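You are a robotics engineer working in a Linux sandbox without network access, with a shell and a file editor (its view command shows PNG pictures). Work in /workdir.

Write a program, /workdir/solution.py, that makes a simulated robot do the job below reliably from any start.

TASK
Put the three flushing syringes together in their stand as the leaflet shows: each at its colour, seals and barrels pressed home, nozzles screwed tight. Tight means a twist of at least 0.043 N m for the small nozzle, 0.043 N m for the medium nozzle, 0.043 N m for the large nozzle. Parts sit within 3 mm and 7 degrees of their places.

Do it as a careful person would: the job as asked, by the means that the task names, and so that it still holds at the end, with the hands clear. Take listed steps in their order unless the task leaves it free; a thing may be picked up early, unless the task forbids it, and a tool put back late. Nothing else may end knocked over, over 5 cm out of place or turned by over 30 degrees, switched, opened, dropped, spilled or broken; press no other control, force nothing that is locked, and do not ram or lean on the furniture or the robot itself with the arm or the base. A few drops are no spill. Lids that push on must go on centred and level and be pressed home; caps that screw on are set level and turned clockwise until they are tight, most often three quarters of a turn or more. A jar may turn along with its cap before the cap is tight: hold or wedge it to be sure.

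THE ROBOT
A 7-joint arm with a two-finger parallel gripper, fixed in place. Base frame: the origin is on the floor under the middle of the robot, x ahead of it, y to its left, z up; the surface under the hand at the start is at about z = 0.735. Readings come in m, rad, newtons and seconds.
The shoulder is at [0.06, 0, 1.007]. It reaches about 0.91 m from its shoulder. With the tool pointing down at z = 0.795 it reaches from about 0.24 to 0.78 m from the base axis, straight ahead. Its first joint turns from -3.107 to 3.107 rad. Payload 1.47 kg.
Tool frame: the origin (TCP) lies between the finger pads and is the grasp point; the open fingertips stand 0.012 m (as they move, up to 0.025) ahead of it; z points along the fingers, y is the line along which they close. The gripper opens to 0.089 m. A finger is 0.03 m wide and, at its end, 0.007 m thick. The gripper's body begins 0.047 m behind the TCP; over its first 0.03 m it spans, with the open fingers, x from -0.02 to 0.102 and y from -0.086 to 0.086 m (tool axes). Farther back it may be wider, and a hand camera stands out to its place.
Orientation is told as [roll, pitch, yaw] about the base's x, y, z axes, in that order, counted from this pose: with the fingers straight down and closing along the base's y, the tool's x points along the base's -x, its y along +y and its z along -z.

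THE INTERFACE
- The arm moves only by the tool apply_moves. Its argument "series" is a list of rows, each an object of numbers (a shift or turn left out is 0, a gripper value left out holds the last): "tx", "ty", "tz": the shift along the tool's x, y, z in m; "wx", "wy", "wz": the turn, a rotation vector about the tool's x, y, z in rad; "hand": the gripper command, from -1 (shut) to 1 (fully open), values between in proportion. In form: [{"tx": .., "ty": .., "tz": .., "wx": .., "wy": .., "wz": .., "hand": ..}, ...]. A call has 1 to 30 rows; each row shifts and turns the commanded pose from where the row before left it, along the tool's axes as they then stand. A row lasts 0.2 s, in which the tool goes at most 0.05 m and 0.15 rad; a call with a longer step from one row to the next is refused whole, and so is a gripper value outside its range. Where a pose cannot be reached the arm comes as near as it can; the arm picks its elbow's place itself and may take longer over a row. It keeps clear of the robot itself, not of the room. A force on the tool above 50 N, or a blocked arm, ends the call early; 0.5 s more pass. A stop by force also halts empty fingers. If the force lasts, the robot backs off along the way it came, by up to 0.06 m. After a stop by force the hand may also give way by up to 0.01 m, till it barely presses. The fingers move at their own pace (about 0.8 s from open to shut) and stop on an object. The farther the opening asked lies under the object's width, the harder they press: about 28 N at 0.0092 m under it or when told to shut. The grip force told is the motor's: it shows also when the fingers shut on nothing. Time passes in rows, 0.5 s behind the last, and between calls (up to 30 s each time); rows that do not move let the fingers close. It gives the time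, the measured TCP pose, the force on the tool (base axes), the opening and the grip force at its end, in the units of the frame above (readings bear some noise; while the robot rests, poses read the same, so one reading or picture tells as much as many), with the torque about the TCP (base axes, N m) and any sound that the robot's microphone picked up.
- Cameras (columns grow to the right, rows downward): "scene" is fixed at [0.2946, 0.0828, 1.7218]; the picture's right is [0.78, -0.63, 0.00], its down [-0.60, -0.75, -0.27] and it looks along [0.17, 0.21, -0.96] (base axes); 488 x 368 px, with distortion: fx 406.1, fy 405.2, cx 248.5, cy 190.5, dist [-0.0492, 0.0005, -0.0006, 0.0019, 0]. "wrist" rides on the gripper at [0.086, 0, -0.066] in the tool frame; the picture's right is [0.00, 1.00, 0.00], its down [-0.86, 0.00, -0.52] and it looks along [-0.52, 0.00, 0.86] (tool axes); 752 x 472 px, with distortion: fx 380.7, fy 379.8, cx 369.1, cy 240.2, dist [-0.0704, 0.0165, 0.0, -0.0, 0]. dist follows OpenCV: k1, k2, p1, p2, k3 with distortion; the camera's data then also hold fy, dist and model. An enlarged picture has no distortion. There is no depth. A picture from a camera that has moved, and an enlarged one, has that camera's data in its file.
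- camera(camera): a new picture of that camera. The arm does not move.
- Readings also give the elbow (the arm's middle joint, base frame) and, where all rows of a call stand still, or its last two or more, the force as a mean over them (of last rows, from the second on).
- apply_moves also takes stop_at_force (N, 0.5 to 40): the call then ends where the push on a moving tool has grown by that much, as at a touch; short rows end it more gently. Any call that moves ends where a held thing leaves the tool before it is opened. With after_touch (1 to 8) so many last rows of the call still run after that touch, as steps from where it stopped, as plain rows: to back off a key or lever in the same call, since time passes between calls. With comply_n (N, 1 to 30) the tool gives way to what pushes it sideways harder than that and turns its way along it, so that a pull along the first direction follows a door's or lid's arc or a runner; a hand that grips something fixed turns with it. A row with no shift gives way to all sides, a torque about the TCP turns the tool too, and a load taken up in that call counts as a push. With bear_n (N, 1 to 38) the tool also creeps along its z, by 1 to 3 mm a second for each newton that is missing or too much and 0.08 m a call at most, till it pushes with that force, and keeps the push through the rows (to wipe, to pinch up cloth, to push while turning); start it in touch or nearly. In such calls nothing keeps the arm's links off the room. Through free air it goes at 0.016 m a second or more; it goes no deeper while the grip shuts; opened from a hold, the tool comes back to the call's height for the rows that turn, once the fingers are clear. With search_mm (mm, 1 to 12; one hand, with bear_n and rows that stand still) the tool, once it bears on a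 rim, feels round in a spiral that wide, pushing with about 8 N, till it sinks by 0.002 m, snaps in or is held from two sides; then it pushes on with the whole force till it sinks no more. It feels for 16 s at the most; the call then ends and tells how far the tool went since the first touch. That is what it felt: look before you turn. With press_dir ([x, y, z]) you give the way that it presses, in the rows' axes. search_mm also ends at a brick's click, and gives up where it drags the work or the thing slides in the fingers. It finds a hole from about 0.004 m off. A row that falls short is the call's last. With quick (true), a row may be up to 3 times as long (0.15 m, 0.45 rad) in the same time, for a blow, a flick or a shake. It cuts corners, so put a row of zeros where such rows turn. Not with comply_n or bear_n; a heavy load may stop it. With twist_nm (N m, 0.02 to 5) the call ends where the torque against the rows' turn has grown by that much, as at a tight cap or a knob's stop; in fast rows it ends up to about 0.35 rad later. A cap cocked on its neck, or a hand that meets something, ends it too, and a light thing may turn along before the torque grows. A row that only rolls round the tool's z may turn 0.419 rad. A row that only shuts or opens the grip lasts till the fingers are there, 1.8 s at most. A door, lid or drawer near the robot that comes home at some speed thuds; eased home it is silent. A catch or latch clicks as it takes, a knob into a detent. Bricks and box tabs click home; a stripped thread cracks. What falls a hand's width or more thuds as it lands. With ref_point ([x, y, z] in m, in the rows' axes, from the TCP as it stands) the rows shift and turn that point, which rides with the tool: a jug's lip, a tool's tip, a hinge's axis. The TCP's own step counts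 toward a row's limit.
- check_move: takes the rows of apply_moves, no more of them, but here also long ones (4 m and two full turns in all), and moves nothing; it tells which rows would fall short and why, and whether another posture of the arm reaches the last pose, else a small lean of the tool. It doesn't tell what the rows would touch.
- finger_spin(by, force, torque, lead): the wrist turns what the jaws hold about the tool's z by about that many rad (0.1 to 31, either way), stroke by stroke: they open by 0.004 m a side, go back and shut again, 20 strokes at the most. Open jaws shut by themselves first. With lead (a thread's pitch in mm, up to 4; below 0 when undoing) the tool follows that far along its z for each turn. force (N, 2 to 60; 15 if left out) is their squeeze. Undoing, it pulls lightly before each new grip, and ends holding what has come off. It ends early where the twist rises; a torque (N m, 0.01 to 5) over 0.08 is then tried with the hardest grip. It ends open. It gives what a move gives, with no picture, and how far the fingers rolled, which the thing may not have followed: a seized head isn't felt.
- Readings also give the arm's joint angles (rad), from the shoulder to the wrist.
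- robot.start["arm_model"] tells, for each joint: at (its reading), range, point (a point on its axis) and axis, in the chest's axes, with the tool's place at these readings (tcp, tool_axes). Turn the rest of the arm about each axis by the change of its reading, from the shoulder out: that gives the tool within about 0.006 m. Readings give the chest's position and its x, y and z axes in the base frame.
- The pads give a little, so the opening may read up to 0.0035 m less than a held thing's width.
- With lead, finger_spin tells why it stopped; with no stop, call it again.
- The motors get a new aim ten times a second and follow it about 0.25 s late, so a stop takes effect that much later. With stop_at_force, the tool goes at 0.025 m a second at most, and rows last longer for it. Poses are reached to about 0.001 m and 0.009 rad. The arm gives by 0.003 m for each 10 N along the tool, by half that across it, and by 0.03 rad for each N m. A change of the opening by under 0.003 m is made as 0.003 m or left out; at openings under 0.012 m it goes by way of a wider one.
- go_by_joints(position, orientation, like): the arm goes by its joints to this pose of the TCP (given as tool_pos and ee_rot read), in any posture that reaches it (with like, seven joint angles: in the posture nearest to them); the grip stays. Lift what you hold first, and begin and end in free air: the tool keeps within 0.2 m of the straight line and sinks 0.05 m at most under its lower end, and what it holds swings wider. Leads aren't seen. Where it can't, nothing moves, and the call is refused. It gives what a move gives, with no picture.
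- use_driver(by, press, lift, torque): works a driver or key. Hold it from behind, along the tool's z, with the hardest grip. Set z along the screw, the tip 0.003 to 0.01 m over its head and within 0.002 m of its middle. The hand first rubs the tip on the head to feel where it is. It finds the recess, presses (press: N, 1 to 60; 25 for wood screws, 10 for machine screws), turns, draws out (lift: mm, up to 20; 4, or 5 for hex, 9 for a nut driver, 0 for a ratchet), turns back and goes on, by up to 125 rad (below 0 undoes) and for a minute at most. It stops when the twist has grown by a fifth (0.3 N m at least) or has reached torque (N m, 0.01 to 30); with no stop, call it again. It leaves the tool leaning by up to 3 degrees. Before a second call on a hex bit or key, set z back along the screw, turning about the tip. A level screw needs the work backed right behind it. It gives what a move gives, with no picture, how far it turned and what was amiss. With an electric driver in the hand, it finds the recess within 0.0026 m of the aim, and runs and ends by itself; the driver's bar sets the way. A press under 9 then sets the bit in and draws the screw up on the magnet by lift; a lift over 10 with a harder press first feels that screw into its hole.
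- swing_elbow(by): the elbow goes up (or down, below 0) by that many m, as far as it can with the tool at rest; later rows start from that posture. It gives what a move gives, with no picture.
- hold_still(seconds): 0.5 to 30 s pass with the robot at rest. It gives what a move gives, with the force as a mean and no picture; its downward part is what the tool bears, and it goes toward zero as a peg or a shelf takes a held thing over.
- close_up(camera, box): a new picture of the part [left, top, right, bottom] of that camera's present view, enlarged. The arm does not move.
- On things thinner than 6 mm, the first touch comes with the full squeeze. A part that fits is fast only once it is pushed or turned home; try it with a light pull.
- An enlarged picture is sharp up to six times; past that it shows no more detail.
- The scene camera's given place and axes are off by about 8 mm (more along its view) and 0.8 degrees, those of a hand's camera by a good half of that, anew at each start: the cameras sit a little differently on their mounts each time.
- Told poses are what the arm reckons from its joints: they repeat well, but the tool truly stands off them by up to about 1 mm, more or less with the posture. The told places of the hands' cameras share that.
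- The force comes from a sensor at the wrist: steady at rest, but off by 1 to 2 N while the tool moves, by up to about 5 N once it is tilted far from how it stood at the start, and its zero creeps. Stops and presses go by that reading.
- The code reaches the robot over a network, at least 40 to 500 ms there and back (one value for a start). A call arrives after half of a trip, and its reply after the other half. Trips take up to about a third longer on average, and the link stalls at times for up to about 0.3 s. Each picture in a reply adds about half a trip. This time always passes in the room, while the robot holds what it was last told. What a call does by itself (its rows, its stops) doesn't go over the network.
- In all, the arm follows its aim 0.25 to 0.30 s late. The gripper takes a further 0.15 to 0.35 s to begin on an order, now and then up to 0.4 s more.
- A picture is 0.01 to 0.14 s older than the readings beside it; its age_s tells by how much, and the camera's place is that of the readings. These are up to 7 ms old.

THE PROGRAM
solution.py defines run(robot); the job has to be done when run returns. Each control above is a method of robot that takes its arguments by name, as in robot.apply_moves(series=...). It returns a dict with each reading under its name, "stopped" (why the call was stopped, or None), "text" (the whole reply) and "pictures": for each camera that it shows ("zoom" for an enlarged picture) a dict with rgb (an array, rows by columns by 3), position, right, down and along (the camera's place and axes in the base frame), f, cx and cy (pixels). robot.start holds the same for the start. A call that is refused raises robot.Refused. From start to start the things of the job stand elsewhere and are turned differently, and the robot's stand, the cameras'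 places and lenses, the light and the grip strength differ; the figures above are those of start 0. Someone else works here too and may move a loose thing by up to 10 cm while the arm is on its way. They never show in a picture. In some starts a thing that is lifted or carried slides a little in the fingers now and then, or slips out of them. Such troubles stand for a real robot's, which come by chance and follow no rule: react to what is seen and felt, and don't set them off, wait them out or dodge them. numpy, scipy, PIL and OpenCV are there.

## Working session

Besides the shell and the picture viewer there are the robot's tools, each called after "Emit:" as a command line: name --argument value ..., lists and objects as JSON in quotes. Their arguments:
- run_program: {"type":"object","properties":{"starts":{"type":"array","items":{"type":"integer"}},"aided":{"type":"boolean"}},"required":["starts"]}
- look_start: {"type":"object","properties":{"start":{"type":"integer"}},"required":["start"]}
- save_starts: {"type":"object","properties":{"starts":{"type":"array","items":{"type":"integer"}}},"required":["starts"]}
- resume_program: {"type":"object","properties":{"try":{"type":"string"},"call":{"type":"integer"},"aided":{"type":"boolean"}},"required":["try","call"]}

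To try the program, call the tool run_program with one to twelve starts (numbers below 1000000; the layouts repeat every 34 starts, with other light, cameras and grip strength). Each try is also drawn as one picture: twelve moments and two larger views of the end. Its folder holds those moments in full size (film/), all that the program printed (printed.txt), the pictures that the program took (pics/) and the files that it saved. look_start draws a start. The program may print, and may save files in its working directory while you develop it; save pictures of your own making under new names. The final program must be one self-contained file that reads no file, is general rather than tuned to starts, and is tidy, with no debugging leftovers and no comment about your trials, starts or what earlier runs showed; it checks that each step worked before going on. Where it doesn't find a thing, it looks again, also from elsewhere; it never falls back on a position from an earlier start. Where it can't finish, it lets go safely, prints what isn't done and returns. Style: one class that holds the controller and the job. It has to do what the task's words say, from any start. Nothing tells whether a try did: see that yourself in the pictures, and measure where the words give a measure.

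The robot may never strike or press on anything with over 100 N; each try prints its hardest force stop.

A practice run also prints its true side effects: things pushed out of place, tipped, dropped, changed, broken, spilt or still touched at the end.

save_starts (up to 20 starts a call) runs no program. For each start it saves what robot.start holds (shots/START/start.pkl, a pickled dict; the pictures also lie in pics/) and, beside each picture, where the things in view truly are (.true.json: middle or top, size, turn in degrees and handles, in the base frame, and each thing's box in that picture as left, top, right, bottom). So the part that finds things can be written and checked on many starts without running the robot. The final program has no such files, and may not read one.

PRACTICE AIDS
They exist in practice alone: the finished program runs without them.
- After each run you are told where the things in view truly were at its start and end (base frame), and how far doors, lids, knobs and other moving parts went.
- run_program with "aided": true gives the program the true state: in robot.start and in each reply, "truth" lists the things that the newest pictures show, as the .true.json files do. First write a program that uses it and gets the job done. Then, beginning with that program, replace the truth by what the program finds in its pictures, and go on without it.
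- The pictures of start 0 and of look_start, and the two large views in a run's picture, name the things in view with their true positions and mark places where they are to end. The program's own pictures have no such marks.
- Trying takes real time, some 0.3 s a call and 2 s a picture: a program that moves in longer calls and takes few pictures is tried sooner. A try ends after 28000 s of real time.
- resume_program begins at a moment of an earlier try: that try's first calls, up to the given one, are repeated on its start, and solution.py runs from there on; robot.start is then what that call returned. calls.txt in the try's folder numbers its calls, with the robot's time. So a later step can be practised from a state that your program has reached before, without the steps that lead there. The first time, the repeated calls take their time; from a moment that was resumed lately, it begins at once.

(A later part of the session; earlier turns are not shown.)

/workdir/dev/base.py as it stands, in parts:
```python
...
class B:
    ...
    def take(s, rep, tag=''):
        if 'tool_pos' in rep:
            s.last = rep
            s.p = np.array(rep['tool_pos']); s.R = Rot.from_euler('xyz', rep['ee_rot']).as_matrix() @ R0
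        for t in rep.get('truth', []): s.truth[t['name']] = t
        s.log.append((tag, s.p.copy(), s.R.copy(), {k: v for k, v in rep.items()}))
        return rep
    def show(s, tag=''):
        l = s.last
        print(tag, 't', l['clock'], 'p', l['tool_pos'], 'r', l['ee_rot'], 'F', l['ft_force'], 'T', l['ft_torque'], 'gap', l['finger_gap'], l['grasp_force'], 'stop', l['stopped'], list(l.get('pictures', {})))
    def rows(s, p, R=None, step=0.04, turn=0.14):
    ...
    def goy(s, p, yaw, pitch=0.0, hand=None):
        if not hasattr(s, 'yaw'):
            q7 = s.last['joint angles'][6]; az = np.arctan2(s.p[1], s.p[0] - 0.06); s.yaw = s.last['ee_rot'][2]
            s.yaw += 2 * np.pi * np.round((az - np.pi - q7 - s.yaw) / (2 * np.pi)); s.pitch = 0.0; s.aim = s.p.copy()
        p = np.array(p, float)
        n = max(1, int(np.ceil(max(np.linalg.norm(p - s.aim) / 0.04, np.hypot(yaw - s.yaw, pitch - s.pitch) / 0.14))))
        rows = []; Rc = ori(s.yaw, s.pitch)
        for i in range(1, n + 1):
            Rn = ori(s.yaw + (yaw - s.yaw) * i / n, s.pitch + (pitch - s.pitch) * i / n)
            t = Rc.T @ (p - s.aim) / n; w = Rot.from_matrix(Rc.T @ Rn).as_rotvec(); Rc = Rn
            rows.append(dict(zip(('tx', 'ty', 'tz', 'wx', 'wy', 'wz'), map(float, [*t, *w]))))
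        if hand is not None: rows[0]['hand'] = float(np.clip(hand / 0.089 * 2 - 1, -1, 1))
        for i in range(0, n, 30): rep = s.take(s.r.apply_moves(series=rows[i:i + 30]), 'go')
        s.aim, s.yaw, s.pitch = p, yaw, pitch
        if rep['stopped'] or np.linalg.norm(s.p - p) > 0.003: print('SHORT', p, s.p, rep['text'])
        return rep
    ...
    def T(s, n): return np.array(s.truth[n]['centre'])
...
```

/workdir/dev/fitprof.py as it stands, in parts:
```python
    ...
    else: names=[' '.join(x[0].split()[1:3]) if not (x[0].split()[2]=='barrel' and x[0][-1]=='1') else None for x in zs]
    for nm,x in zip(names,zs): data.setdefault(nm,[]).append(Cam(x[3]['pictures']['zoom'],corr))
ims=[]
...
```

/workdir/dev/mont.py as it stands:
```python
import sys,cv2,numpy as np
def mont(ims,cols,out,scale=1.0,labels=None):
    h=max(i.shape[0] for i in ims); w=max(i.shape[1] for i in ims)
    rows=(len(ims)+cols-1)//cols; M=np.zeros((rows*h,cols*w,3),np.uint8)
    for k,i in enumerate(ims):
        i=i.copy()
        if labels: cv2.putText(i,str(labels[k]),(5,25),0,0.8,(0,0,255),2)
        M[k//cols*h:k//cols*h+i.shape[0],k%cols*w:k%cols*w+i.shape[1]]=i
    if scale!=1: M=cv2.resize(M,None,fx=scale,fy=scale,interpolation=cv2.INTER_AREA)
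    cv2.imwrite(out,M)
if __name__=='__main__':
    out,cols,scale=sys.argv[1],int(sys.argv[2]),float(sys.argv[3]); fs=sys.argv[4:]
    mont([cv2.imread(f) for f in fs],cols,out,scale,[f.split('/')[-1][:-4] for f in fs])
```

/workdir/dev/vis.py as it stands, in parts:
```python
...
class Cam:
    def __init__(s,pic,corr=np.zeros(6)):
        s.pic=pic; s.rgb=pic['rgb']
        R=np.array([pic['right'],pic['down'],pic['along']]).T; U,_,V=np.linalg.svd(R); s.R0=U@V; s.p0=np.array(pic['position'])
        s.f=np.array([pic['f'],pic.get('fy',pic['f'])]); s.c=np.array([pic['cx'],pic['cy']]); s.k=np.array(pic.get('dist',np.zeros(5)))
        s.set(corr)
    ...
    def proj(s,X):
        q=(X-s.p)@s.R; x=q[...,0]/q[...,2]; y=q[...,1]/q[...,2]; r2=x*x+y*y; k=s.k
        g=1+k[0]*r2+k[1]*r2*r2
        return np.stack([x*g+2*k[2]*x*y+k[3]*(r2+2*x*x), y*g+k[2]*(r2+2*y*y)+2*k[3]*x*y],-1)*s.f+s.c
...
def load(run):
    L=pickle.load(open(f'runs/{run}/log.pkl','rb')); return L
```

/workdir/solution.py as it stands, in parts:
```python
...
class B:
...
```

View /workdir/pics/a.png

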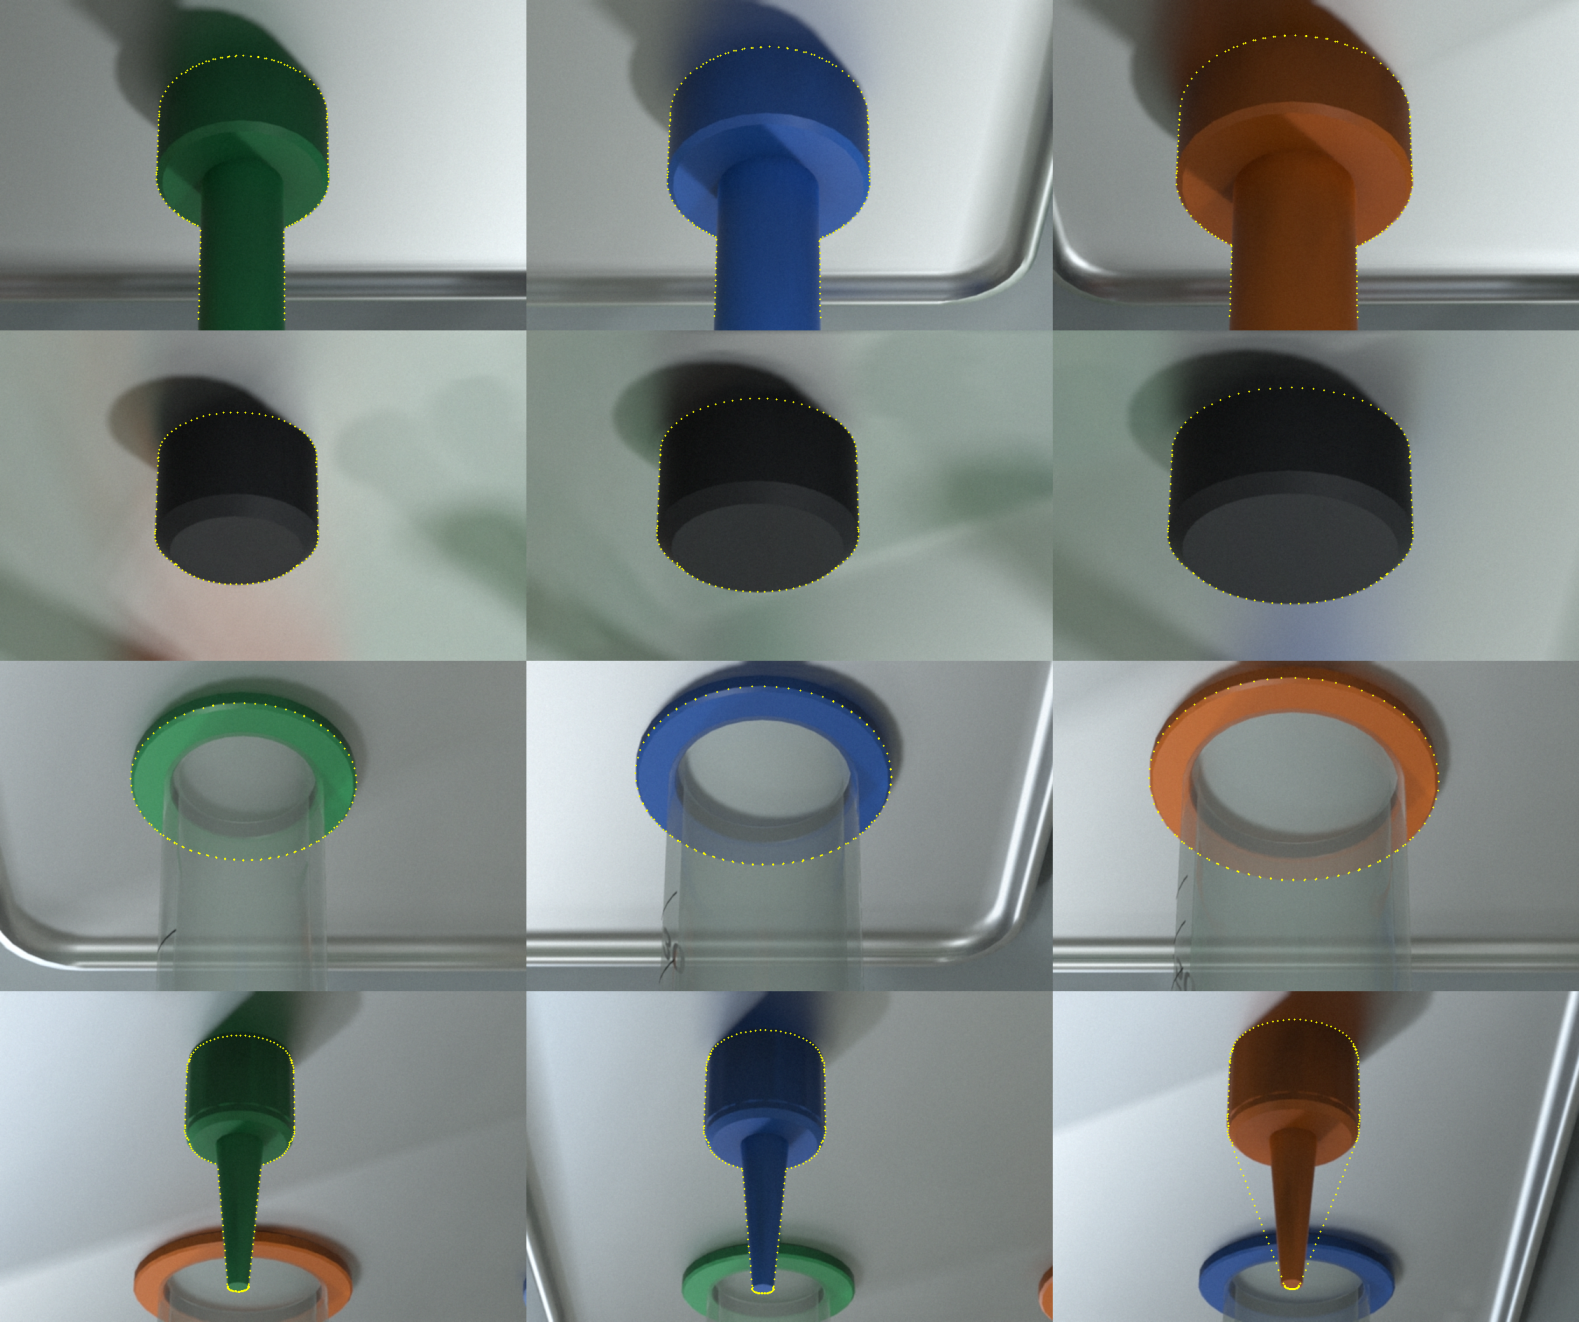

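```bash
cd /workdir; cat > dev/fing.py <<'EOF'
import sys; sys.path.insert(0,'dev')
from vis import *
from mont import mont
R0=np.diag([-1.,1,-1])
A=[]
for s in range(20):
    d=pickle.load(open(f'shots/{s}/start.pkl','rb')); c=Cam(d['pictures']['wrist']); R=Rot.from_euler('xyz',d['ee_rot']).as_matrix()@R0
    A.append(np.r_[R.T@(c.p0-d['tool_pos'])*1000,Rot.from_matrix(R.T@c.R0).as_euler('xyz'),c.f,c.c,c.k[:2]])
A=np.array(A); print(A.mean(0),'\n',A.std(0))
corr=np.array([3.3856,0.424-0.67,10.158-1.11,3.119,2.724,0.269])/1000
L=[x for x in load('004_start0') if x[0].startswith('cam')][2:]
M=np.array([[0,1,0],[-.8558,0,-.5173],[-.5173,0,.8558]]).T
ims=[]
for (t,p,R,r),g in zip(L,(.0888,.06,.04,.03,.02,.01,0)):
    c=Cam(r['pictures']['wrist'],corr); Rt=c.R0@M.T; tc=c.p0-Rt@[.0865,0,-.067]
    res=0.0002; Y,Z=np.meshgrid((np.arange(700)-350)*res,(np.arange(300)-150)*res)
    P=tc+np.stack([np.full_like(Y,.015),Y,Z],-1)@Rt.T; uv=c.proj(P).astype(np.float32)
    im=np.clip(cv2.remap(c.rgb,uv[...,0],uv[...,1],cv2.INTER_LINEAR)[...,::-1]*2.5,0,255).astype(np.uint8)
    for z in range(-25,30,5): cv2.line(im,(20,150+z*5),(699,150+z*5),(255,255,0),1); cv2.putText(im,str(z),(0,154+z*5),0,.4,(0,255,255))
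    for sg in (-1,1): cv2.line(im,(350+int(sg*g*2500),0),(350+int(sg*g*2500),299),(0,0,255),1)
    ims.append(im)
mont(ims,2,'pics/a.png')
EOF
python3 dev/fing.py
```

```text
[ 86.3079   0.297  -66.9167  -0.5433   0.       1.5706 380.7    379.8    369.1    240.2     -0.0704   0.0165] 
 [1.1195 0.9739 0.5275 0.001  0.0008 0.0012 0.     0.     0.     0.     0.     0.    ]
```

View /workdir/pics/a.png

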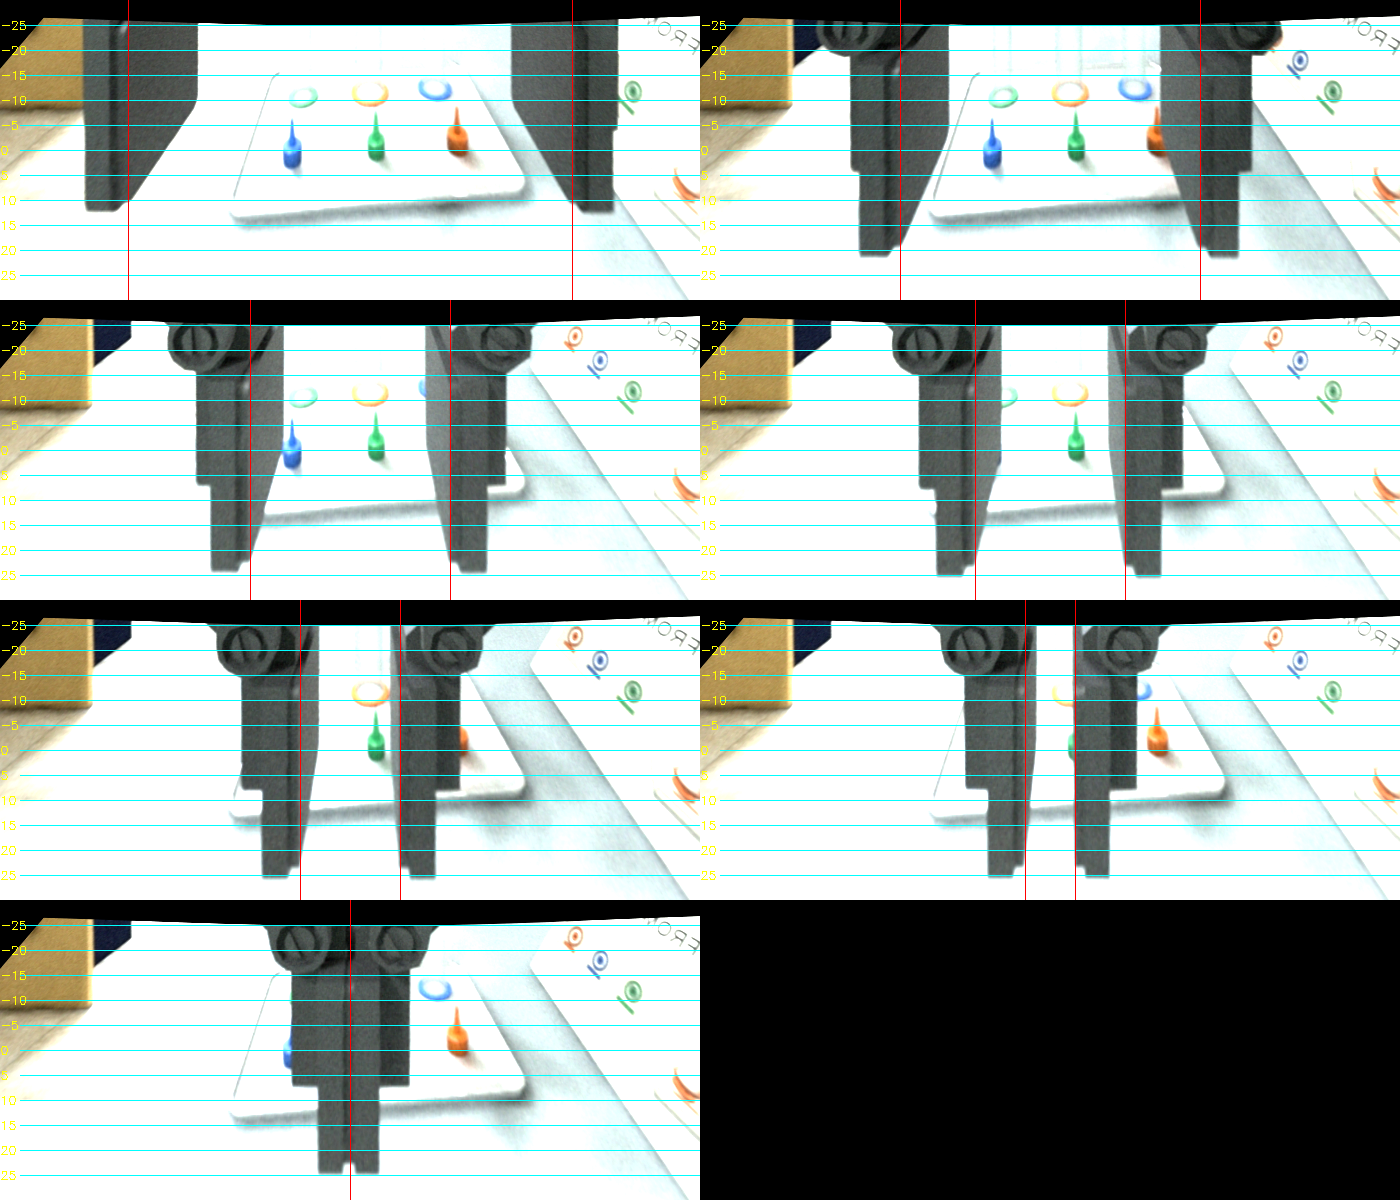

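```bash
cd /workdir; cat > dev/core.py <<'EOF'
"""Puts three flushing syringes together in their stand, guided by the hand camera and the wrist's force sensor."""
from collections import namedtuple

import cv2
import numpy as np
from scipy.ndimage import map_coordinates
from scipy.optimize import least_squares
from scipy.spatial.transform import Rotation

MM = 0.001
UP = np.array([0.0, 0.0, 1.0])

# The robot.
SHOULDER = np.array([0.06, 0.0])
FINGERS_DOWN = np.diag([-1.0, 1.0, -1.0])
CAMERA_PLACE = np.array([0.0865, 0.0, -0.067])
CAMERA_AXES = Rotation.from_euler('xyz', [-0.5433, 0.0, np.pi / 2]).as_matrix()
FULL_OPENING = 0.089

# The bench and the stand.
BENCH = 0.735
TRAY = BENCH + 3.8 * MM
STAND_TOP = BENCH + 20 * MM
SOCKET_FLOOR = BENCH + 8 * MM
STAND_HALF = np.array([130, 40]) * MM
SOCKET_PITCH, SOCKET_Y = 85 * MM, 8 * MM
BAR_HALF, BAR_Y = np.array([19.9, 3.4]) * MM, -18 * MM

SIZES = ('small', 'medium', 'large')
KINDS = ('plunger', 'seal', 'barrel', 'nozzle')
COLOURS = {'small': 'green', 'medium': 'blue', 'large': 'orange'}
HUES = {'green': 140.0, 'blue': 219.0, 'orange': 22.0}

Part = namedtuple('Part', 'kind size colour profile body height width grip')
Pose = namedtuple('Pose', 'base axis')
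View = namedtuple('View', 'rgb place axes focal centre dist tool tool_axes gap cache')


def make_parts():
    """The twelve parts. A profile lists (height, radius) pairs: 'profile' is what shows in colour, 'body' all of it."""
    parts = {}
    for size, bore, length, peg, neck in zip(SIZES, (19.6, 24, 29), (100.3, 111.3, 124.6), (3, 4, 5), (3.5, 4.3, 5.2)):
        r, rod, top, cup = bore / 2, 0.31 * bore, length - 3, neck + 4.6
        flange = [(0, r + 6.7), (2, r + 6.7), (2.5, r + 6.2)]
        shapes = {
            'plunger': ([(0, r + 2.2), (0.8, r + 3), (13.2, r + 3), (14, r + 2.2), (14, rod), (length - 9, rod),
                         (length - 9, r - 2), (length - 6, r - 2), (length - 6, peg), (length - 1, peg),
                         (length, peg - 1)], [], bore - 4, length - 8),
            'seal': ([(0, r - 0.35), (11.1, r - 0.35), (12.9, r - 2.05)], [], bore - 0.6, 27.5),
            'barrel': (flange, [(2.5, r + 2.2), (top - 11, r + 2.2), (top - 9, r + 0.2), (top - 9, neck),
                                (top - 1, neck), (top, neck - 1)], bore + 4.4, top - 14),
            'nozzle': ([(0, cup - 0.2), (1, cup + 0.1), (12, cup + 0.1), (14, cup - 0.7), (14, 3.5), (38, 1.5)],
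                       [], 2 * cup, 27.5)}
        for kind, (profile, rest, width, grip) in shapes.items():
            body = np.array(profile + rest) * MM
            parts[kind, size] = Part(kind, size, 'black' if kind == 'seal' else COLOURS[size], np.array(profile) * MM,
                                     body, body[-1, 0], width * MM, grip * MM)
    return parts


PARTS = make_parts()


def unit(v):
    return v / np.linalg.norm(v, axis=-1, keepdims=True)


def heading(angle):
    return np.array([np.cos(angle), np.sin(angle), 0.0])


def at_height(point, z):
    return np.array([point[0], point[1], z])


def turn(rotation_vector):
    return Rotation.from_rotvec(rotation_vector).as_matrix()


def wrap(angle):
    return (angle + np.pi) % (2 * np.pi) - np.pi


class Setback(Exception):
    """A step did not work."""


class SyringeJob:
    def __init__(self, robot):
        self.robot = robot
        self.reading = robot.start
        self.mount = np.zeros(6)
        self.bias = np.zeros(3)
        self.stand = None
        self.yaw = self.azimuth(robot.start['tool_pos']) - np.pi - robot.start['joint angles'][6]
        self.resync()

    # ------------------------------------------------------------------ moving

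    @staticmethod
    def azimuth(point):
        return np.arctan2(point[1] - SHOULDER[1], point[0] - SHOULDER[0])

    @staticmethod
    def orientation(yaw, lean):
        return turn(lean) @ turn(UP * yaw) @ FINGERS_DOWN

    @staticmethod
    def hand_value(opening):
        return float(np.clip(2 * opening / FULL_OPENING - 1, -1, 1))

    @staticmethod
    def fingertip(opening):
        """How far the fingertips stand ahead of the TCP."""
        return 0.0255 - 0.0135 * ((opening - 0.015) / 0.074) ** 2

    @property
    def tool(self):
        return np.array(self.reading['tool_pos']) + self.bias

    @property
    def gap(self):
        return self.reading['finger_gap']

    def resync(self):
        """Takes the measured pose as the commanded one, as the robot does after a stop."""
        self.aim = self.tool
        attitude = Rotation.from_euler('xyz', self.reading['ee_rot'])
        x, y, z, w = attitude.as_quat()
        self.yaw += wrap(2 * np.arctan2(z, w) - self.yaw)
        self.lean = (attitude * Rotation.from_rotvec(-UP * self.yaw)).as_rotvec()

    def rows_to(self, place, yaw, lean, step):
        """Rows that lead on a straight line from the commanded pose to the given one."""
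        angle = abs(yaw - self.yaw) + np.linalg.norm(lean - self.lean)
        count = max(1, int(np.ceil(max(np.linalg.norm(place - self.aim) / step, angle / 0.14))))
        rows, axes = [], self.orientation(self.yaw, self.lean)
        for share in np.arange(1, count + 1) / count:
            following = self.orientation(self.yaw + share * (yaw - self.yaw), self.lean + share * (lean - self.lean))
            values = [*(axes.T @ (place - self.aim) / count), *Rotation.from_matrix(axes.T @ following).as_rotvec()]
            rows.append(dict(zip(('tx', 'ty', 'tz', 'wx', 'wy', 'wz'), map(float, values))))
            axes = following
        return rows

    def move(self, place, yaw=None, lean=None, opening=None, step=0.04, **options):
        """Moves the tool straight to a pose and tells whether it got there without a stop."""
        place = np.array(place, float)
        yaw = self.yaw if yaw is None else yaw
        lean = self.lean if lean is None else np.array(lean, float)
        rows = self.rows_to(place, yaw, lean, step)
        if opening is not None:
            rows[0]['hand'] = self.hand_value(opening)
        for first in range(0, len(rows), 30):
            self.reading = self.robot.apply_moves(series=rows[first:first + 30], **options)
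            if self.reading['stopped']:
                self.resync()
                return False
        self.aim, self.yaw, self.lean = place, yaw, lean
        return True

    def set_opening(self, opening):
        self.reading = self.robot.apply_moves(series=[{'hand': self.hand_value(opening)}])

    # ------------------------------------------------------------------ pictures

    def make_view(self, picture, on_hand=True):
        u, _, v = np.linalg.svd(np.array([picture['right'], picture['down'], picture['along']]).T)
        axes, place = u @ v, np.array(picture['position'])
        tool_axes = axes @ CAMERA_AXES.T
        view = View(picture['rgb'], place, axes, np.array([picture['f'], picture.get('fy', picture['f'])]),
                    np.array([picture['cx'], picture['cy']]), np.array(picture.get('dist', np.zeros(5))),
                    place - tool_axes @ CAMERA_PLACE, tool_axes, self.gap if on_hand else None, {})
        return self.remount(view, self.mount) if on_hand else view

    @staticmethod
    def remount(view, mount):
        """The view as taken by a hand camera that is shifted and turned on its mount by the given amounts."""
        axes = view.tool_axes @ CAMERA_AXES
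        return view._replace(place=view.tool + view.tool_axes @ CAMERA_PLACE + axes @ mount[:3],
                             axes=axes @ turn(mount[3:]))

    def look(self):
        return self.make_view(self.robot.camera(camera='wrist')['pictures']['wrist'])

    def look_closely(self, view, points, margin):
        """An enlarged picture of the given points, which the given view shows from where the tool now stands."""
        pixels = self.project(view, np.array(points))
        pad = margin * self.scale(view, np.mean(points, axis=0))
        size = np.array(view.rgb.shape[1::-1])
        low = np.clip(pixels.min(axis=0) - pad, 0, size - 40)
        high = np.clip(pixels.max(axis=0) + pad, low + 40, size)
        box = [int(value) for value in (*low, *high)]
        return self.make_view(self.robot.close_up(camera='wrist', box=box)['pictures']['zoom'])

    @staticmethod
    def project(view, points):
        local = (points - view.place) @ view.axes
        depth = np.maximum(local[..., 2], 0.01)
        x, y = np.clip(local[..., 0] / depth, -3, 3), np.clip(local[..., 1] / depth, -3, 3)
        r2 = x * x + y * y
        k1, k2, p1, p2 = view.dist[:4]
        gain = 1 + k1 * r2 + k2 * r2 * r2
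        return view.centre + view.focal * np.stack([x * gain + 2 * p1 * x * y + p2 * (r2 + 2 * x * x),
                                                    y * gain + 2 * p2 * x * y + p1 * (r2 + 2 * y * y)], axis=-1)

    @staticmethod
    def on_level(view, pixels, z):
        """The points at height z that show at the given pixels."""
        flat = (np.reshape(pixels, (-1, 1, 2)) - view.centre) / view.focal
        flat = cv2.undistortPoints(flat, np.eye(3), view.dist)[:, 0]
        rays = np.c_[flat, np.ones(len(flat))] @ view.axes.T
        return view.place + rays * ((z - view.place[2]) / np.minimum(rays[:, 2:], -0.05))

    @staticmethod
    def scale(view, point):
        """Pixels per metre at a point."""
        return view.focal[0] / max((point - view.place) @ view.axes[:, 2], 0.01)

    @staticmethod
    def tone(view, colour):
        """A picture that is high where things have the colour; its steps mark their edges."""
        if ('tone', colour) not in view.cache:
            rgb = cv2.GaussianBlur(view.rgb.astype(np.float32), (0, 0), 0.8)
            light = rgb.mean(axis=2)
            if colour in HUES:
                tint = np.cos(np.radians(HUES[colour] - np.array([0, 120, 240]))).astype(np.float32)
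                tone = 8 * (rgb @ tint) / np.sqrt(light + 10)
            elif colour == 'white':
                tone = rgb.min(axis=2)
            else:
                tone = -16 * np.sqrt(rgb.max(axis=2) + 5)
            view.cache['tone', colour] = tone
        return view.cache['tone', colour]

    @staticmethod
    def colour_mask(view, colour):
        if ('mask', colour) not in view.cache:
            rgb = cv2.GaussianBlur(view.rgb.astype(np.float32) / 255, (0, 0), 0.8)
            hue, saturation, value = cv2.split(cv2.cvtColor(rgb, cv2.COLOR_RGB2HSV))
            if colour in HUES:
                mask = (abs((hue - HUES[colour] + 180) % 360 - 180) < 20) & (saturation > 0.4) & (value > 0.1)
            else:
                mask = (value < 0.55 * np.percentile(value, 60)) & (saturation < 0.45)
            view.cache['mask', colour] = mask.astype(np.uint8)
        return view.cache['mask', colour]

    def hidden(self, view):
        """The mask of what a view does not show well: its border and the fingers."""
        if 'hidden' not in view.cache:
            mask = np.ones(view.rgb.shape[:2], np.uint8)
            mask[4:-4, 4:-4] = 0
            if view.gap is not None:
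                tip = self.fingertip(view.gap) + MM
                for side in (-1, 1):
                    for thickness, front in ((0.009, tip), (0.014, tip - 0.017), (0.022, tip - 0.039)):
                        corners = np.array([(x, side * (view.gap / 2 + y), z) for x in (-0.0165, 0.0165)
                                            for y in (-0.5 * MM, thickness) for z in (front, -0.045)])
                        self.fill_hull(mask, self.project(view, view.tool + corners @ view.tool_axes.T))
            view.cache['hidden'] = mask
        return view.cache['hidden']

    @staticmethod
    def fill_hull(mask, pixels):
        cv2.fillConvexPoly(mask, cv2.convexHull(np.round(pixels * 16).astype(np.int32)), 1, cv2.LINE_8, 4)

    @staticmethod
    def sample(mask, pixels):
        rows = np.clip(np.round(pixels[..., 1]).astype(int), 0, mask.shape[0] - 1)
        columns = np.clip(np.round(pixels[..., 0]).astype(int), 0, mask.shape[1] - 1)
        return mask[rows, columns] > 0

    @staticmethod
    def find_edges(tone, pixels, normals, reach):
        """Along each normal, the place within reach where the tone drops most, and whether that is a clear edge."""
        steps = np.arange(-np.ceil(reach) - 1, np.ceil(reach) + 1.1, 0.5)
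        line = pixels[:, None] + steps[:, None] * normals[:, None]
        values = map_coordinates(tone, [line[..., 1], line[..., 0]], order=1, mode='nearest')
        drop = values[:, :-2] - values[:, 2:]
        best = drop[:, 1:-1].argmax(axis=1) + 1
        before, peak, after = (drop[np.arange(len(best)), best + k] for k in (-1, 0, 1))
        offset = steps[best + 1] + 0.25 * np.clip((before - after) / (before + after - 2 * peak - 1e-9), -1, 1)
        return pixels + offset[:, None] * normals, (peak > 3) & (peak >= before) & (peak >= after)

    def normals(self, view, points, tangents, outward):
        """Picture normals of a contour through the points, turned to the side that 'outward' points to."""
        pixels = self.project(view, points)
        along = unit(self.project(view, points + 1e-5 * tangents) - pixels + 1e-12)
        normals = along[:, ::-1] * [1, -1]
        side = np.sign(((self.project(view, points + 1e-5 * outward) - pixels) * normals).sum(axis=1))
        return pixels, normals * side[:, None]

    # ------------------------------------------------------------------ turned shapes

    def silhouette(self, view, profile, pose):
        """The mask of a turned shape, and points of its outline (from its base) with their pixels and normals."""
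        to_camera = view.place - pose.base
        height = to_camera @ pose.axis
        front = unit(to_camera - height * pose.axis + 1e-9)
        side, distance = np.cross(pose.axis, front), to_camera @ front

        def spokes(angles):
            return np.outer(np.cos(angles), front) + np.outer(np.sin(angles), side)

        ring = spokes(np.linspace(0, 2 * np.pi, 48, endpoint=False))
        points = [z * pose.axis + r * ring for z, r in profile]
        tangents, outward = [np.cross(pose.axis, ring)] * len(profile), [ring] * len(profile)
        mask = np.zeros(view.rgb.shape[:2], np.uint8)
        for i, ((z0, r0), (z1, r1)) in enumerate(zip(profile, profile[1:])):
            if z1 > z0:
                self.fill_hull(mask, self.project(view, pose.base + np.vstack(points[i:i + 2])))
                cosine = (r0 + (r1 - r0) / (z1 - z0) * (height - z0)) / distance
                shares = np.arange(z0 + 0.75 * MM, z1 - 0.5 * MM, 1.5 * MM)[:, None] - z0
                for spoke in spokes(np.arccos(cosine) * np.array([-1, 1])) if abs(cosine) < 1 else ():
                    slope = pose.axis + (r1 - r0) / (z1 - z0) * spoke
                    points.append(z0 * pose.axis + r0 * spoke + shares * slope)
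                    tangents.append(np.tile(slope, (len(shares), 1)))
                    outward.append(np.tile(spoke, (len(shares), 1)))
        points = np.vstack(points)
        pixels, normals = self.normals(view, pose.base + points, np.vstack(tangents), np.vstack(outward))
        on_rim = ~self.sample(mask, pixels + 1.6 * normals)
        return mask, points[on_rim], pixels[on_rim], normals[on_rim]

    def fit_shape(self, view, profile, colour, pose, freedom, reaches, pivot=0.0, cover=None):
        """Moves a turned shape until its outline lies on the picture's edges.

        freedom: rows of (shift, turn about the point at height 'pivot'), each as large as it is likely to be.
        Returns the pose and the share of the visible outline that lies on an edge.
        """
        freedom = np.array(freedom, float)
        hidden = self.hidden(view) if cover is None else self.hidden(view) | cover
        start, amounts = pose, np.zeros(len(freedom))
        scale = self.scale(view, pose.base + pivot * pose.axis)
        slack = 0.4 + 0.05 * MM * scale

        def posed(values):
            change = values @ freedom
            rotation = turn(change[3:])
            axis = rotation @ start.axis
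            return Pose(start.base + change[:3] + pivot * (start.axis - axis), axis), rotation

        for reach in reaches:
            pose, rotation = posed(amounts)
            _, points, pixels, normals = self.silhouette(view, profile, pose)
            shown = ~self.sample(hidden, pixels) & ~self.sample(hidden, pixels + 2 * normals)
            points, pixels, normals = points[shown] @ rotation, pixels[shown], normals[shown]
            edges, clear = self.find_edges(self.tone(view, colour), pixels, normals, max(reach * scale, 1.5))
            if clear.sum() < 12:
                return pose, 0.0

            def misses(values):
                moved, turned = posed(values)
                return ((self.project(view, moved.base + points @ turned.T) - edges) * normals).sum(axis=1)[clear]

            def costs(values):
                width = max(slack, 0.2 * reach * scale)
                miss = misses(values) / width
                return np.r_[np.sign(miss) * np.sqrt(np.log1p(miss * miss)) * width / slack * 0.5, values]

            amounts = least_squares(costs, amounts, max_nfev=15).x
        return posed(amounts)[0], float((abs(misses(amounts)) < 2 * slack).sum() / len(clear))

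    # ------------------------------------------------------------------ the stand

    @staticmethod
    def on_stand(stand, flat):
        """Points of the stand's top, given along and across it, in the base frame."""
        flat = np.asarray(flat)
        return (at_height(stand, STAND_TOP) + flat[..., :1] * heading(stand[2])
                + flat[..., 1:] * heading(stand[2] + np.pi / 2))

    def socket(self, size):
        return at_height(self.on_stand(self.stand, [(SIZES.index(size) - 1) * SOCKET_PITCH, SOCKET_Y]), SOCKET_FLOOR)

    @staticmethod
    def stand_contours():
        """Points on the edges of the stand's white top, each with the direction away from the white."""
        def rectangle(middle, half, spacing):
            for axis in (0, 1):
                span = half[1 - axis] - spacing / 2
                for sign in (-1, 1):
                    for along in np.linspace(-span, span, int(2 * span / spacing) + 1):
                        normal = sign * np.eye(2)[axis]
                        yield middle + normal * half + along * np.eye(2)[1 - axis], normal

        contour = list(rectangle(np.zeros(2), STAND_HALF, 10 * MM))
        for i, size in enumerate(SIZES):
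            x, radius = (i - 1) * SOCKET_PITCH, PARTS['plunger', size].profile[1, 1] + 0.5 * MM
            contour += [(point, -normal) for point, normal in rectangle(np.array([x, BAR_Y]), BAR_HALF, 2.5 * MM)]
            for angle in np.linspace(0, 2 * np.pi, 32, endpoint=False):
                contour.append(([x, SOCKET_Y] + radius * heading(angle)[:2], -heading(angle)[:2]))
        return np.array([point for point, _ in contour]), np.array([normal for _, normal in contour])

    def stand_edges(self, view, stand, reach):
        """The stand's contour points that show on an edge, those edges, their normals, and how many are in view."""
        flat, away = self.stand_contours()
        points = self.on_stand(stand, flat)
        outward = self.on_stand(stand, flat + away) - points
        pixels, normals = self.normals(view, points, np.cross(UP, outward), outward)
        shown = ~self.sample(self.hidden(view), pixels)
        edges, clear = self.find_edges(self.tone(view, 'white'), pixels, normals,
                                       max(reach * self.scale(view, points.mean(axis=0)), 1.5))
        return flat[shown & clear], edges[shown & clear], normals[shown & clear], shown.sum()

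    def fit_stand(self, view, stand, reaches=(3 * MM, 1.5 * MM, MM), free_camera=False):
        """Refines the stand's place and turn in one view; also gives the share of its contour that lies on edges."""
        values, eye = np.array([*stand, 0.0]), view
        for reach in reaches:
            flat, edges, normals, shown = self.stand_edges(eye, values[:3], reach)
            if len(flat) < 40:
                return values[:3], 0.0

            def misses(trial):
                seen = view._replace(place=view.place + UP * trial[3] * free_camera)
                return ((self.project(seen, self.on_stand(trial, flat)) - edges) * normals).sum(axis=1)

            values = least_squares(misses, values, loss='cauchy', f_scale=0.5 + 300 * reach, max_nfev=15,
                                   x_scale=[MM, MM, 0.01, MM]).x
            eye = view._replace(place=view.place + UP * values[3] * free_camera)
        return values[:3], float((abs(misses(values)) < 1.0).sum() / max(shown, 120))

    def blobs(self, view, colour, least=12):
        """The pixels of each patch of a colour."""
        mask = self.colour_mask(view, colour) & (1 - self.hidden(view))
        count, labels, stats, _ = cv2.connectedComponentsWithStats(mask)
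        for label in range(1, count):
            left, top, width, height, area = stats[label]
            if area >= least:
                yield np.argwhere(labels[top:top + height, left:left + width] == label)[:, ::-1] + [left, top]

    def find_stand(self, view, free_camera=False):
        """The stand's place and turn, found from any of its coloured bars, or None."""
        best, best_share = None, 0.5
        for i, size in enumerate(SIZES):
            for pixels in self.blobs(view, COLOURS[size], 25):
                points = self.on_level(view, pixels, STAND_TOP)[:, :2]
                spread, directions = np.linalg.eigh(np.cov(points.T))
                width, length = np.sqrt(12 * np.maximum(spread, 0))
                if not (32 * MM < length < 48 * MM and 4 * MM < width < 11 * MM):
                    continue
                for angle in np.arctan2(*directions[::-1, 1]) + np.array([0, np.pi]):
                    offset = self.on_stand([0, 0, angle], [(i - 1) * SOCKET_PITCH, BAR_Y])[:2]
                    stand, share = self.fit_stand(view, [*(points.mean(axis=0) - offset), angle],
                                                  (5 * MM, 4 * MM, 2 * MM, MM), free_camera)
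                    if share > best_share:
                        best, best_share = stand, share
        return best

    def fit_mount(self, views, stands):
        """The camera mount and the stand pose that explain all views; also each view's share of matching edges."""
        marks = np.array([(x, y) for x in (-SOCKET_PITCH, SOCKET_PITCH) for y in (BAR_Y, SOCKET_Y)])
        found = []
        for view, stand in zip(views, stands):
            eye = view
            for reach in (6 * MM, 3 * MM, 1.5 * MM, MM):
                flat, edges, normals, _ = self.stand_edges(eye, stand, reach)

                def misses(mount):
                    seen = self.project(self.remount(view, self.mount + mount), self.on_stand(stand, flat))
                    return np.r_[((seen - edges) * normals).sum(axis=1), mount / 0.01]

                change = least_squares(misses, np.zeros(6), loss='soft_l1', f_scale=0.5, x_scale=MM).x
                eye = self.remount(view, self.mount + change)
            found.append((flat, edges, normals))

        def all_misses(values):
            return [((self.project(self.remount(view, values[:6]), self.on_stand(values[6:], flat)) - edges)
                     * normals).sum(axis=1) for view, (flat, edges, normals) in zip(views, found)]

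        values = np.r_[self.mount, np.mean([stand[:2] for stand in stands], axis=0), stands[-1][2]]
        for loss in ('soft_l1', 'cauchy'):
            values = least_squares(lambda trial: np.concatenate(all_misses(trial) + [trial[:6] / 0.01]), values,
                                   loss=loss, f_scale=0.7, x_scale=MM).x
        return values[:6], values[6:], [np.mean(abs(miss) < 1.2) for miss in all_misses(values)]
EOF
cat > dev/t_cal.py <<'EOF'
import sys,time,pickle; sys.path.insert(0,'dev')
from core import *
np.set_printoptions(precision=4,suppress=True,linewidth=200)
class R: pass
for run in ('005_start0','005_start1'):
    L=pickle.load(open(f'runs/{run}/log.pkl','rb')); r=R(); r.start=L[0][3]; j=SyringeJob(r)
    V=[j.make_view(x[3]['pictures']['wrist']) for x in L if x[0].startswith('cam')][:14]
    t=time.time(); S=[j.find_stand(v,True) for v in V]; print(time.time()-t); print(S)
    for idx in (range(14),(1,3,4,8,11,13),(1,4,8,13),(1,5,9,13),(0,4,8,12)):
        t=time.time(); m,st,q=j.fit_mount([V[i] for i in idx],[S[i] for i in idx])
        # where the tool axis lies, seen from the camera
        v=j.remount(V[0],m); P=(V[0].tool+np.outer([0.02,0.12],V[0].tool_axes[:,2])-v.place)@v.axes
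        print(m*1000,st,np.round(q,2),(P*1000).round(2).ravel(),round(time.time()-t,1))
for s in range(20):
    r=R(); r.start=pickle.load(open(f'shots/{s}/start.pkl','rb')); j=SyringeJob(r)
    print(s,j.yaw,j.find_stand(j.make_view(r.start['pictures']['wrist']),True),j.find_stand(j.make_view(r.start['pictures']['scene'],False),True))
EOF
python3 dev/t_cal.py
```

```text
2.9050095081329346
[array([ 0.4354,  0.3361, -2.7577]), array([ 0.4352,  0.3362, -2.7578]), array([ 0.4352,  0.3409, -2.7574]), array([ 0.4353,  0.3411, -2.7573]), array([ 0.4389,  0.3444, -2.7578]), array([ 0.4387,  0.3446, -2.7576]), array([ 0.4437,  0.3445, -2.758 ]), array([ 0.4438,  0.3447, -2.7584]), array([ 0.447 ,  0.3409, -2.7571]), array([ 0.4474,  0.3409, -2.758 ]), array([ 0.447 ,  0.3363, -2.7574]), array([ 0.4466,  0.3361, -2.7575]), array([ 0.4435,  0.3326, -2.7579]), array([ 0.4432,  0.3326, -2.7577])]
[3.7403 0.8029 8.9389 1.9712 1.2594 0.208 ] [ 0.4412  0.3387 -2.7574] [1.   0.96 1.   1.   1.   1.   1.   1.   1.   0.93 1.   1.   1.   0.92] [ -3.87  28.48 110.19  -3.99 -23.04 195.89] 0.8
[ 3.4416  0.5833  8.8414  1.1358  3.0858 -3.5561] [ 0.4411  0.3388 -2.753 ] [0.97 1.   1.   1.   1.   0.92] [ -3.88  28.6  110.3   -3.96 -23.   195.96] 0.4
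[ 3.1618  0.8626  8.8937  2.1137  4.8657 -5.218 ] [ 0.4411  0.3388 -2.751 ] [0.97 1.   1.   0.92] [ -3.85  28.42 110.22  -3.99 -23.09 195.93] 0.3
[3.6301 0.6301 9.0196 0.8778 0.9867 4.7043] [ 0.4412  0.3387 -2.7621] [0.97 1.   0.93 0.92] [ -3.6   28.55 110.14  -3.93 -23.07 195.79] 0.3
[ 3.964   0.3665  8.9236  0.2041  0.5888 -0.5434] [ 0.4412  0.3386 -2.7568] [1. 1. 1. 1.] [ -4.04  28.72 110.26  -4.07 -22.96 195.87] 0.2
2.8338117599487305
[array([0.4757, 0.2577, 1.9774]), array([0.4752, 0.2574, 1.978 ]), array([0.4739, 0.2615, 1.9771]), array([0.4734, 0.2617, 1.9775]), array([0.475 , 0.2657, 1.9776]), array([0.475 , 0.2661, 1.9772]), array([0.4789, 0.2677, 1.9781]), array([0.4793, 0.268 , 1.9781]), array([0.4833, 0.2661, 1.9778]), array([0.484 , 0.2667, 1.9783]), array([0.4851, 0.2621, 1.9775]), array([0.4855, 0.2617, 1.9772]), array([0.4833, 0.2578, 1.9778]), array([0.4837, 0.2576, 1.9768])]
[ 4.9022 -0.6337  5.4823  3.4051  5.8535 -8.8768] [0.4794 0.262  1.9883] [1.   0.98 1.   1.   1.   1.   1.   1.   1.   0.97 1.   1.   1.   1.  ] [ -5.83  30.04 113.57  -5.88 -21.36 199.35] 0.8
[ 5.2878 -0.509   5.4696  3.8114  3.3146 -5.3876] [0.4794 0.262  1.984 ] [0.96 1.   1.   1.   1.   1.  ] [ -5.82  29.98 113.59  -5.83 -21.39 199.39] 0.4
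[ 5.5301 -0.7652  5.4979  2.9697  3.176  -7.5943] [0.4794 0.262  1.9859] [0.99 1.   1.   1.  ] [ -6.12  30.13 113.58  -6.   -21.31 199.34] 0.2
[ 6.0934 -0.3944  5.6142  4.2638  0.0208 -2.3657] [0.4794 0.2621 1.9799] [1. 1. 1. 1.] [ -6.17  29.93 113.45  -6.05 -21.4  199.27] 0.3
[  7.076   -0.8012   5.404    1.3392 -19.0219  32.2369] [0.4793 0.262  1.9401] [1. 1. 1. 1.] [ -3.94  30.2  113.85  -3.98 -21.38 199.52] 0.3
0 0.0019999999999997797 [ 0.4366  0.3354 -2.7594] [ 0.4439  0.3302 -2.751 ]
1 0.0 [0.4806 0.2549 1.9777] None
2 -0.0019979999986667885 [ 0.4946  0.3725 -2.9733] None
3 0.0009999999999998899 [0.4447 0.37   4.4604] None
4 -0.0019999999999997797 [0.4567 0.3901 0.8052] [0.436  0.3928 0.8247]
5 0.0 [0.5392 0.3832 4.4312] [0.5479 0.383  4.4223]
6 -2.220446049250313e-16 [0.5502 0.3952 1.8763] [0.5455 0.3929 1.8857]
7 -2.000001333435364e-06 [0.4211 0.2749 2.4859] [0.4069 0.2744 2.481 ]
8 -6.281185307179586 None [0.471  0.4325 2.3357]
9 0.002000000000000224 [0.5113 0.2951 4.8833] None
10 -0.004996999996750073 [0.5429 0.3469 2.8482] [0.537  0.337  2.8361]
11 0.005996999996749963 [0.3544 0.3431 1.8875] [0.3375 0.3299 1.8794]
12 0.0 [0.5057 0.2906 2.8556] None
13 0.0 [0.407  0.2833 0.5935] [0.4082 0.2882 0.5877]
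14 0.0 [0.4527 0.3409 1.9323] None
15 -2.000001333435364e-06 [0.4421 0.2909 4.189 ] [0.4396 0.2973 4.1944]
16 2.220446049250313e-16 [ 0.4728  0.3255 -3.004 ] [ 0.4832  0.3232 -3.0106]
17 0.0 [0.4436 0.358  1.1509] [0.4369 0.3506 1.1391]
18 0.0 [0.3643 0.4056 4.1576] None
19 0.0009999999999998899 [0.4837 0.4016 1.4507] [0.5041 0.3895 1.4421]
```

```bash
cd /workdir; cat > dev/e5.py <<'EOF'

np.set_printoptions(precision=4, suppress=True, linewidth=200)
class X(SyringeJob):
    def show(s, tag):
        l = s.reading
        print(tag, 't', l['clock'], 'p', (s.tool * 1000).round(1), 'aim', (s.aim * 1000).round(1), 'r', l['ee_rot'], 'F', l['ft_force'], 'T', l['ft_torque'], 'gap', l['finger_gap'], l['grasp_force'], l['stopped'], {k: v for k, v in l.items() if k not in ('text', 'truth', 'pictures', 'clock', 'tool_pos', 'ee_rot', 'ft_force', 'ft_torque', 'finger_gap', 'grasp_force', 'stopped', 'joint angles', 'elbow', 'chest position', 'chest axes')})
    def calibrate(s):
        st = s.find_stand(s.make_view(s.robot.start['pictures']['wrist']), True); az = s.azimuth(st)
        s.move(at_height(s.aim, 1.05)); V = []; S = []; B = []
        for rel, z, side in ((-0.6, 0.97, 0.05), (-2.2, 0.97, -0.05), (-3.7, 0.96, 0.0), (-2.0, 0.92, 0.04), (-0.6, 0.90, -0.03)):
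            s.move(at_height(st, z) - 0.02 * heading(az + rel) + side * heading(az + rel + np.pi / 2), az + rel, np.zeros(3))
            V.append(s.look()); S.append(s.find_stand(V[-1], True)); B.append(V[-1].tool - s.reading['tool_pos'])
        s.mount, s.stand, q = s.fit_mount(V, S); s.bias = np.mean(B, 0); s.aim = s.aim + s.bias
        print('cal', s.mount * 1000, s.stand, q, np.array(B) * 1000)
    def flat(s, sig=0.003): return [(sig, 0, 0, 0, 0, 0), (0, sig, 0, 0, 0, 0)]
    def centre(s, xy, n=3):
        for i in range(n):
            v = s.look(); e = at_height(xy - v.tool[:2], 0)
            if np.linalg.norm(e) < 0.0005: break
            s.move(s.aim + e)
        print('centre', e * 1000)
    def pick(s, part):
        t = [t for t in s.robot.start['truth'] if t['name'] == part.size + ' ' + part.kind][0]
        pose = Pose(at_height(t['centre'], TRAY), UP); yaw = s.azimuth(pose.base) - 0.5 if part.kind != 'plunger' else np.radians(-41)
        if part.kind in ('barrel', 'nozzle'): yaw = np.radians(-49)
        s.move(at_height(s.aim, 1.02)); s.move(at_height(pose.base, 1.02), yaw, np.zeros(3), part.width + 0.02)
        s.move(at_height(pose.base, TRAY + part.height + 0.045))
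        v = s.look(); pose, q = s.fit_shape(v, part.profile, part.colour, pose, s.flat(), (3 * MM, 1.5 * MM, 0.7 * MM)); print(part[:2], pose.base, q)
        s.move(s.aim + at_height(pose.base - v.tool, 0))
        s.move(at_height(s.aim, TRAY + part.grip), stop_at_force=5); s.show('down')
        v = s.look(); pose, q = s.fit_shape(v, part.profile, part.colour, pose, s.flat(), (2 * MM, 1 * MM, 0.7 * MM)); print('at grip', (pose.base - v.tool) @ v.tool_axes * 1000, q)
        s.set_opening(0); s.show('shut')
        rel = Pose((pose.base - v.tool) @ v.tool_axes, pose.axis @ v.tool_axes)
        rel = s.held(part, rel, 'shut')
        s.move(s.aim + UP * 0.02); s.show('lift'); rel = s.held(part, rel, 'lift')
        s.move(at_height(s.aim, 1.02)); return rel
    def held(s, part, rel, tag):
        v = s.look(); A = v.tool_axes; pose = Pose(v.tool + A @ rel.base, A @ rel.axis)
        z = s.look_closely(v, [pose.base, pose.base + pose.axis * min(part.height, 0.04)], part.profile[:, 1].max() + 0.01)
        for w in (v, z):
            for fr in ([(*A[:, 0] * .002, 0, 0, 0), (*A[:, 1] * .002, 0, 0, 0)], [(*A[:, 0] * .002, 0, 0, 0), (*A[:, 1] * .002, 0, 0, 0), (*A[:, 2] * .002, 0, 0, 0)]):
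                p, q = s.fit_shape(w, part.profile, part.colour, pose, fr, (2 * MM, MM, 0.5 * MM))
                print('   held', tag, w is z, len(fr), ((p.base - w.tool) @ A * 1000).round(2), round(q, 2))
                if len(fr) == 2: out = Pose((p.base - w.tool) @ A, rel.axis)
        return out
    def over(s, part, rel, target, z):
        yaw = s.stand[2] + np.pi / 2; az = s.azimuth(target); yaw = az - 0.3 - (az - 0.3 - yaw) % np.pi
        s.move(at_height(target, 1.02), yaw); s.move(at_height(target, z + rel.base[2] + 0.02)); rel = s.held(part, rel, 'over')
        v = s.look(); s.stand, q = s.fit_stand(v, s.stand); target = s.socket(part.size); print('stand', s.stand, q)
        if part.kind != 'plunger':
            pl = PARTS['plunger', part.size]; p, q = s.fit_shape(v, pl.profile[2:], pl.colour, Pose(target, UP), s.flat() + [(0, 0, .003, 0, 0, 0)], (3 * MM, MM, .7 * MM)); print('plunger', (p.base - target) * 1000, q); target = p.base
        s.move(at_height(s.aim, z + rel.base[2] + 0.004))
        s.centre((target - v.tool_axes @ rel.base)[:2]); s.look_closely(v, [at_height(target, z + 0.015)], 0.04)
    def steps(s, n, dz, fmax):
        for i in range(n):
            s.move(s.aim - UP * dz); s.show('step')
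            if s.reading['ft_force'][2] > fmax or s.reading['stopped']: break
def run(robot):
    s = X(robot); s.calibrate(); size = 'medium'
    part = PARTS['plunger', size]; rel = s.pick(part); s.over(part, rel, s.socket(size), STAND_TOP); s.steps(14, 0.002, 10)
    s.move(s.tool + UP * 0.003); s.show('back'); s.set_opening(part.width + 0.015); s.look(); s.move(s.aim + UP * 0.05); s.look()
    top = SOCKET_FLOOR + part.height
    part = PARTS['seal', size]; rel = s.pick(part); s.over(part, rel, s.socket(size), top); s.steps(26, 0.001, 35)
    s.look(); s.move(s.tool + UP * 0.008); s.show('back'); s.set_opening(part.width + 0.015); s.look(); s.move(s.aim + UP * 0.03); v = s.look(); s.look_closely(v, [at_height(s.socket(size), top)], 0.025)
    top += 0.007
    part = PARTS['barrel', size]; rel = s.pick(part); s.over(part, rel, s.socket(size), top); s.steps(8, 0.002, 30); s.steps(7, 0.01, 30); s.steps(25, 0.002, 35)
    s.look(); s.move(s.tool + UP * 0.008); s.show('back'); s.set_opening(part.width + 0.015); s.look(); s.move(s.aim + UP * 0.05); v = s.look(); s.look_closely(v, [at_height(s.socket(size), top)], 0.03)
    top += 0.012
    part = PARTS['nozzle', size]; rel = s.pick(part); s.over(part, rel, s.socket(size), top); s.steps(16, 0.001, 5)
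    s.look()
EOF
cat dev/core.py dev/e5.py > solution.py
```

```text
(no output)
```

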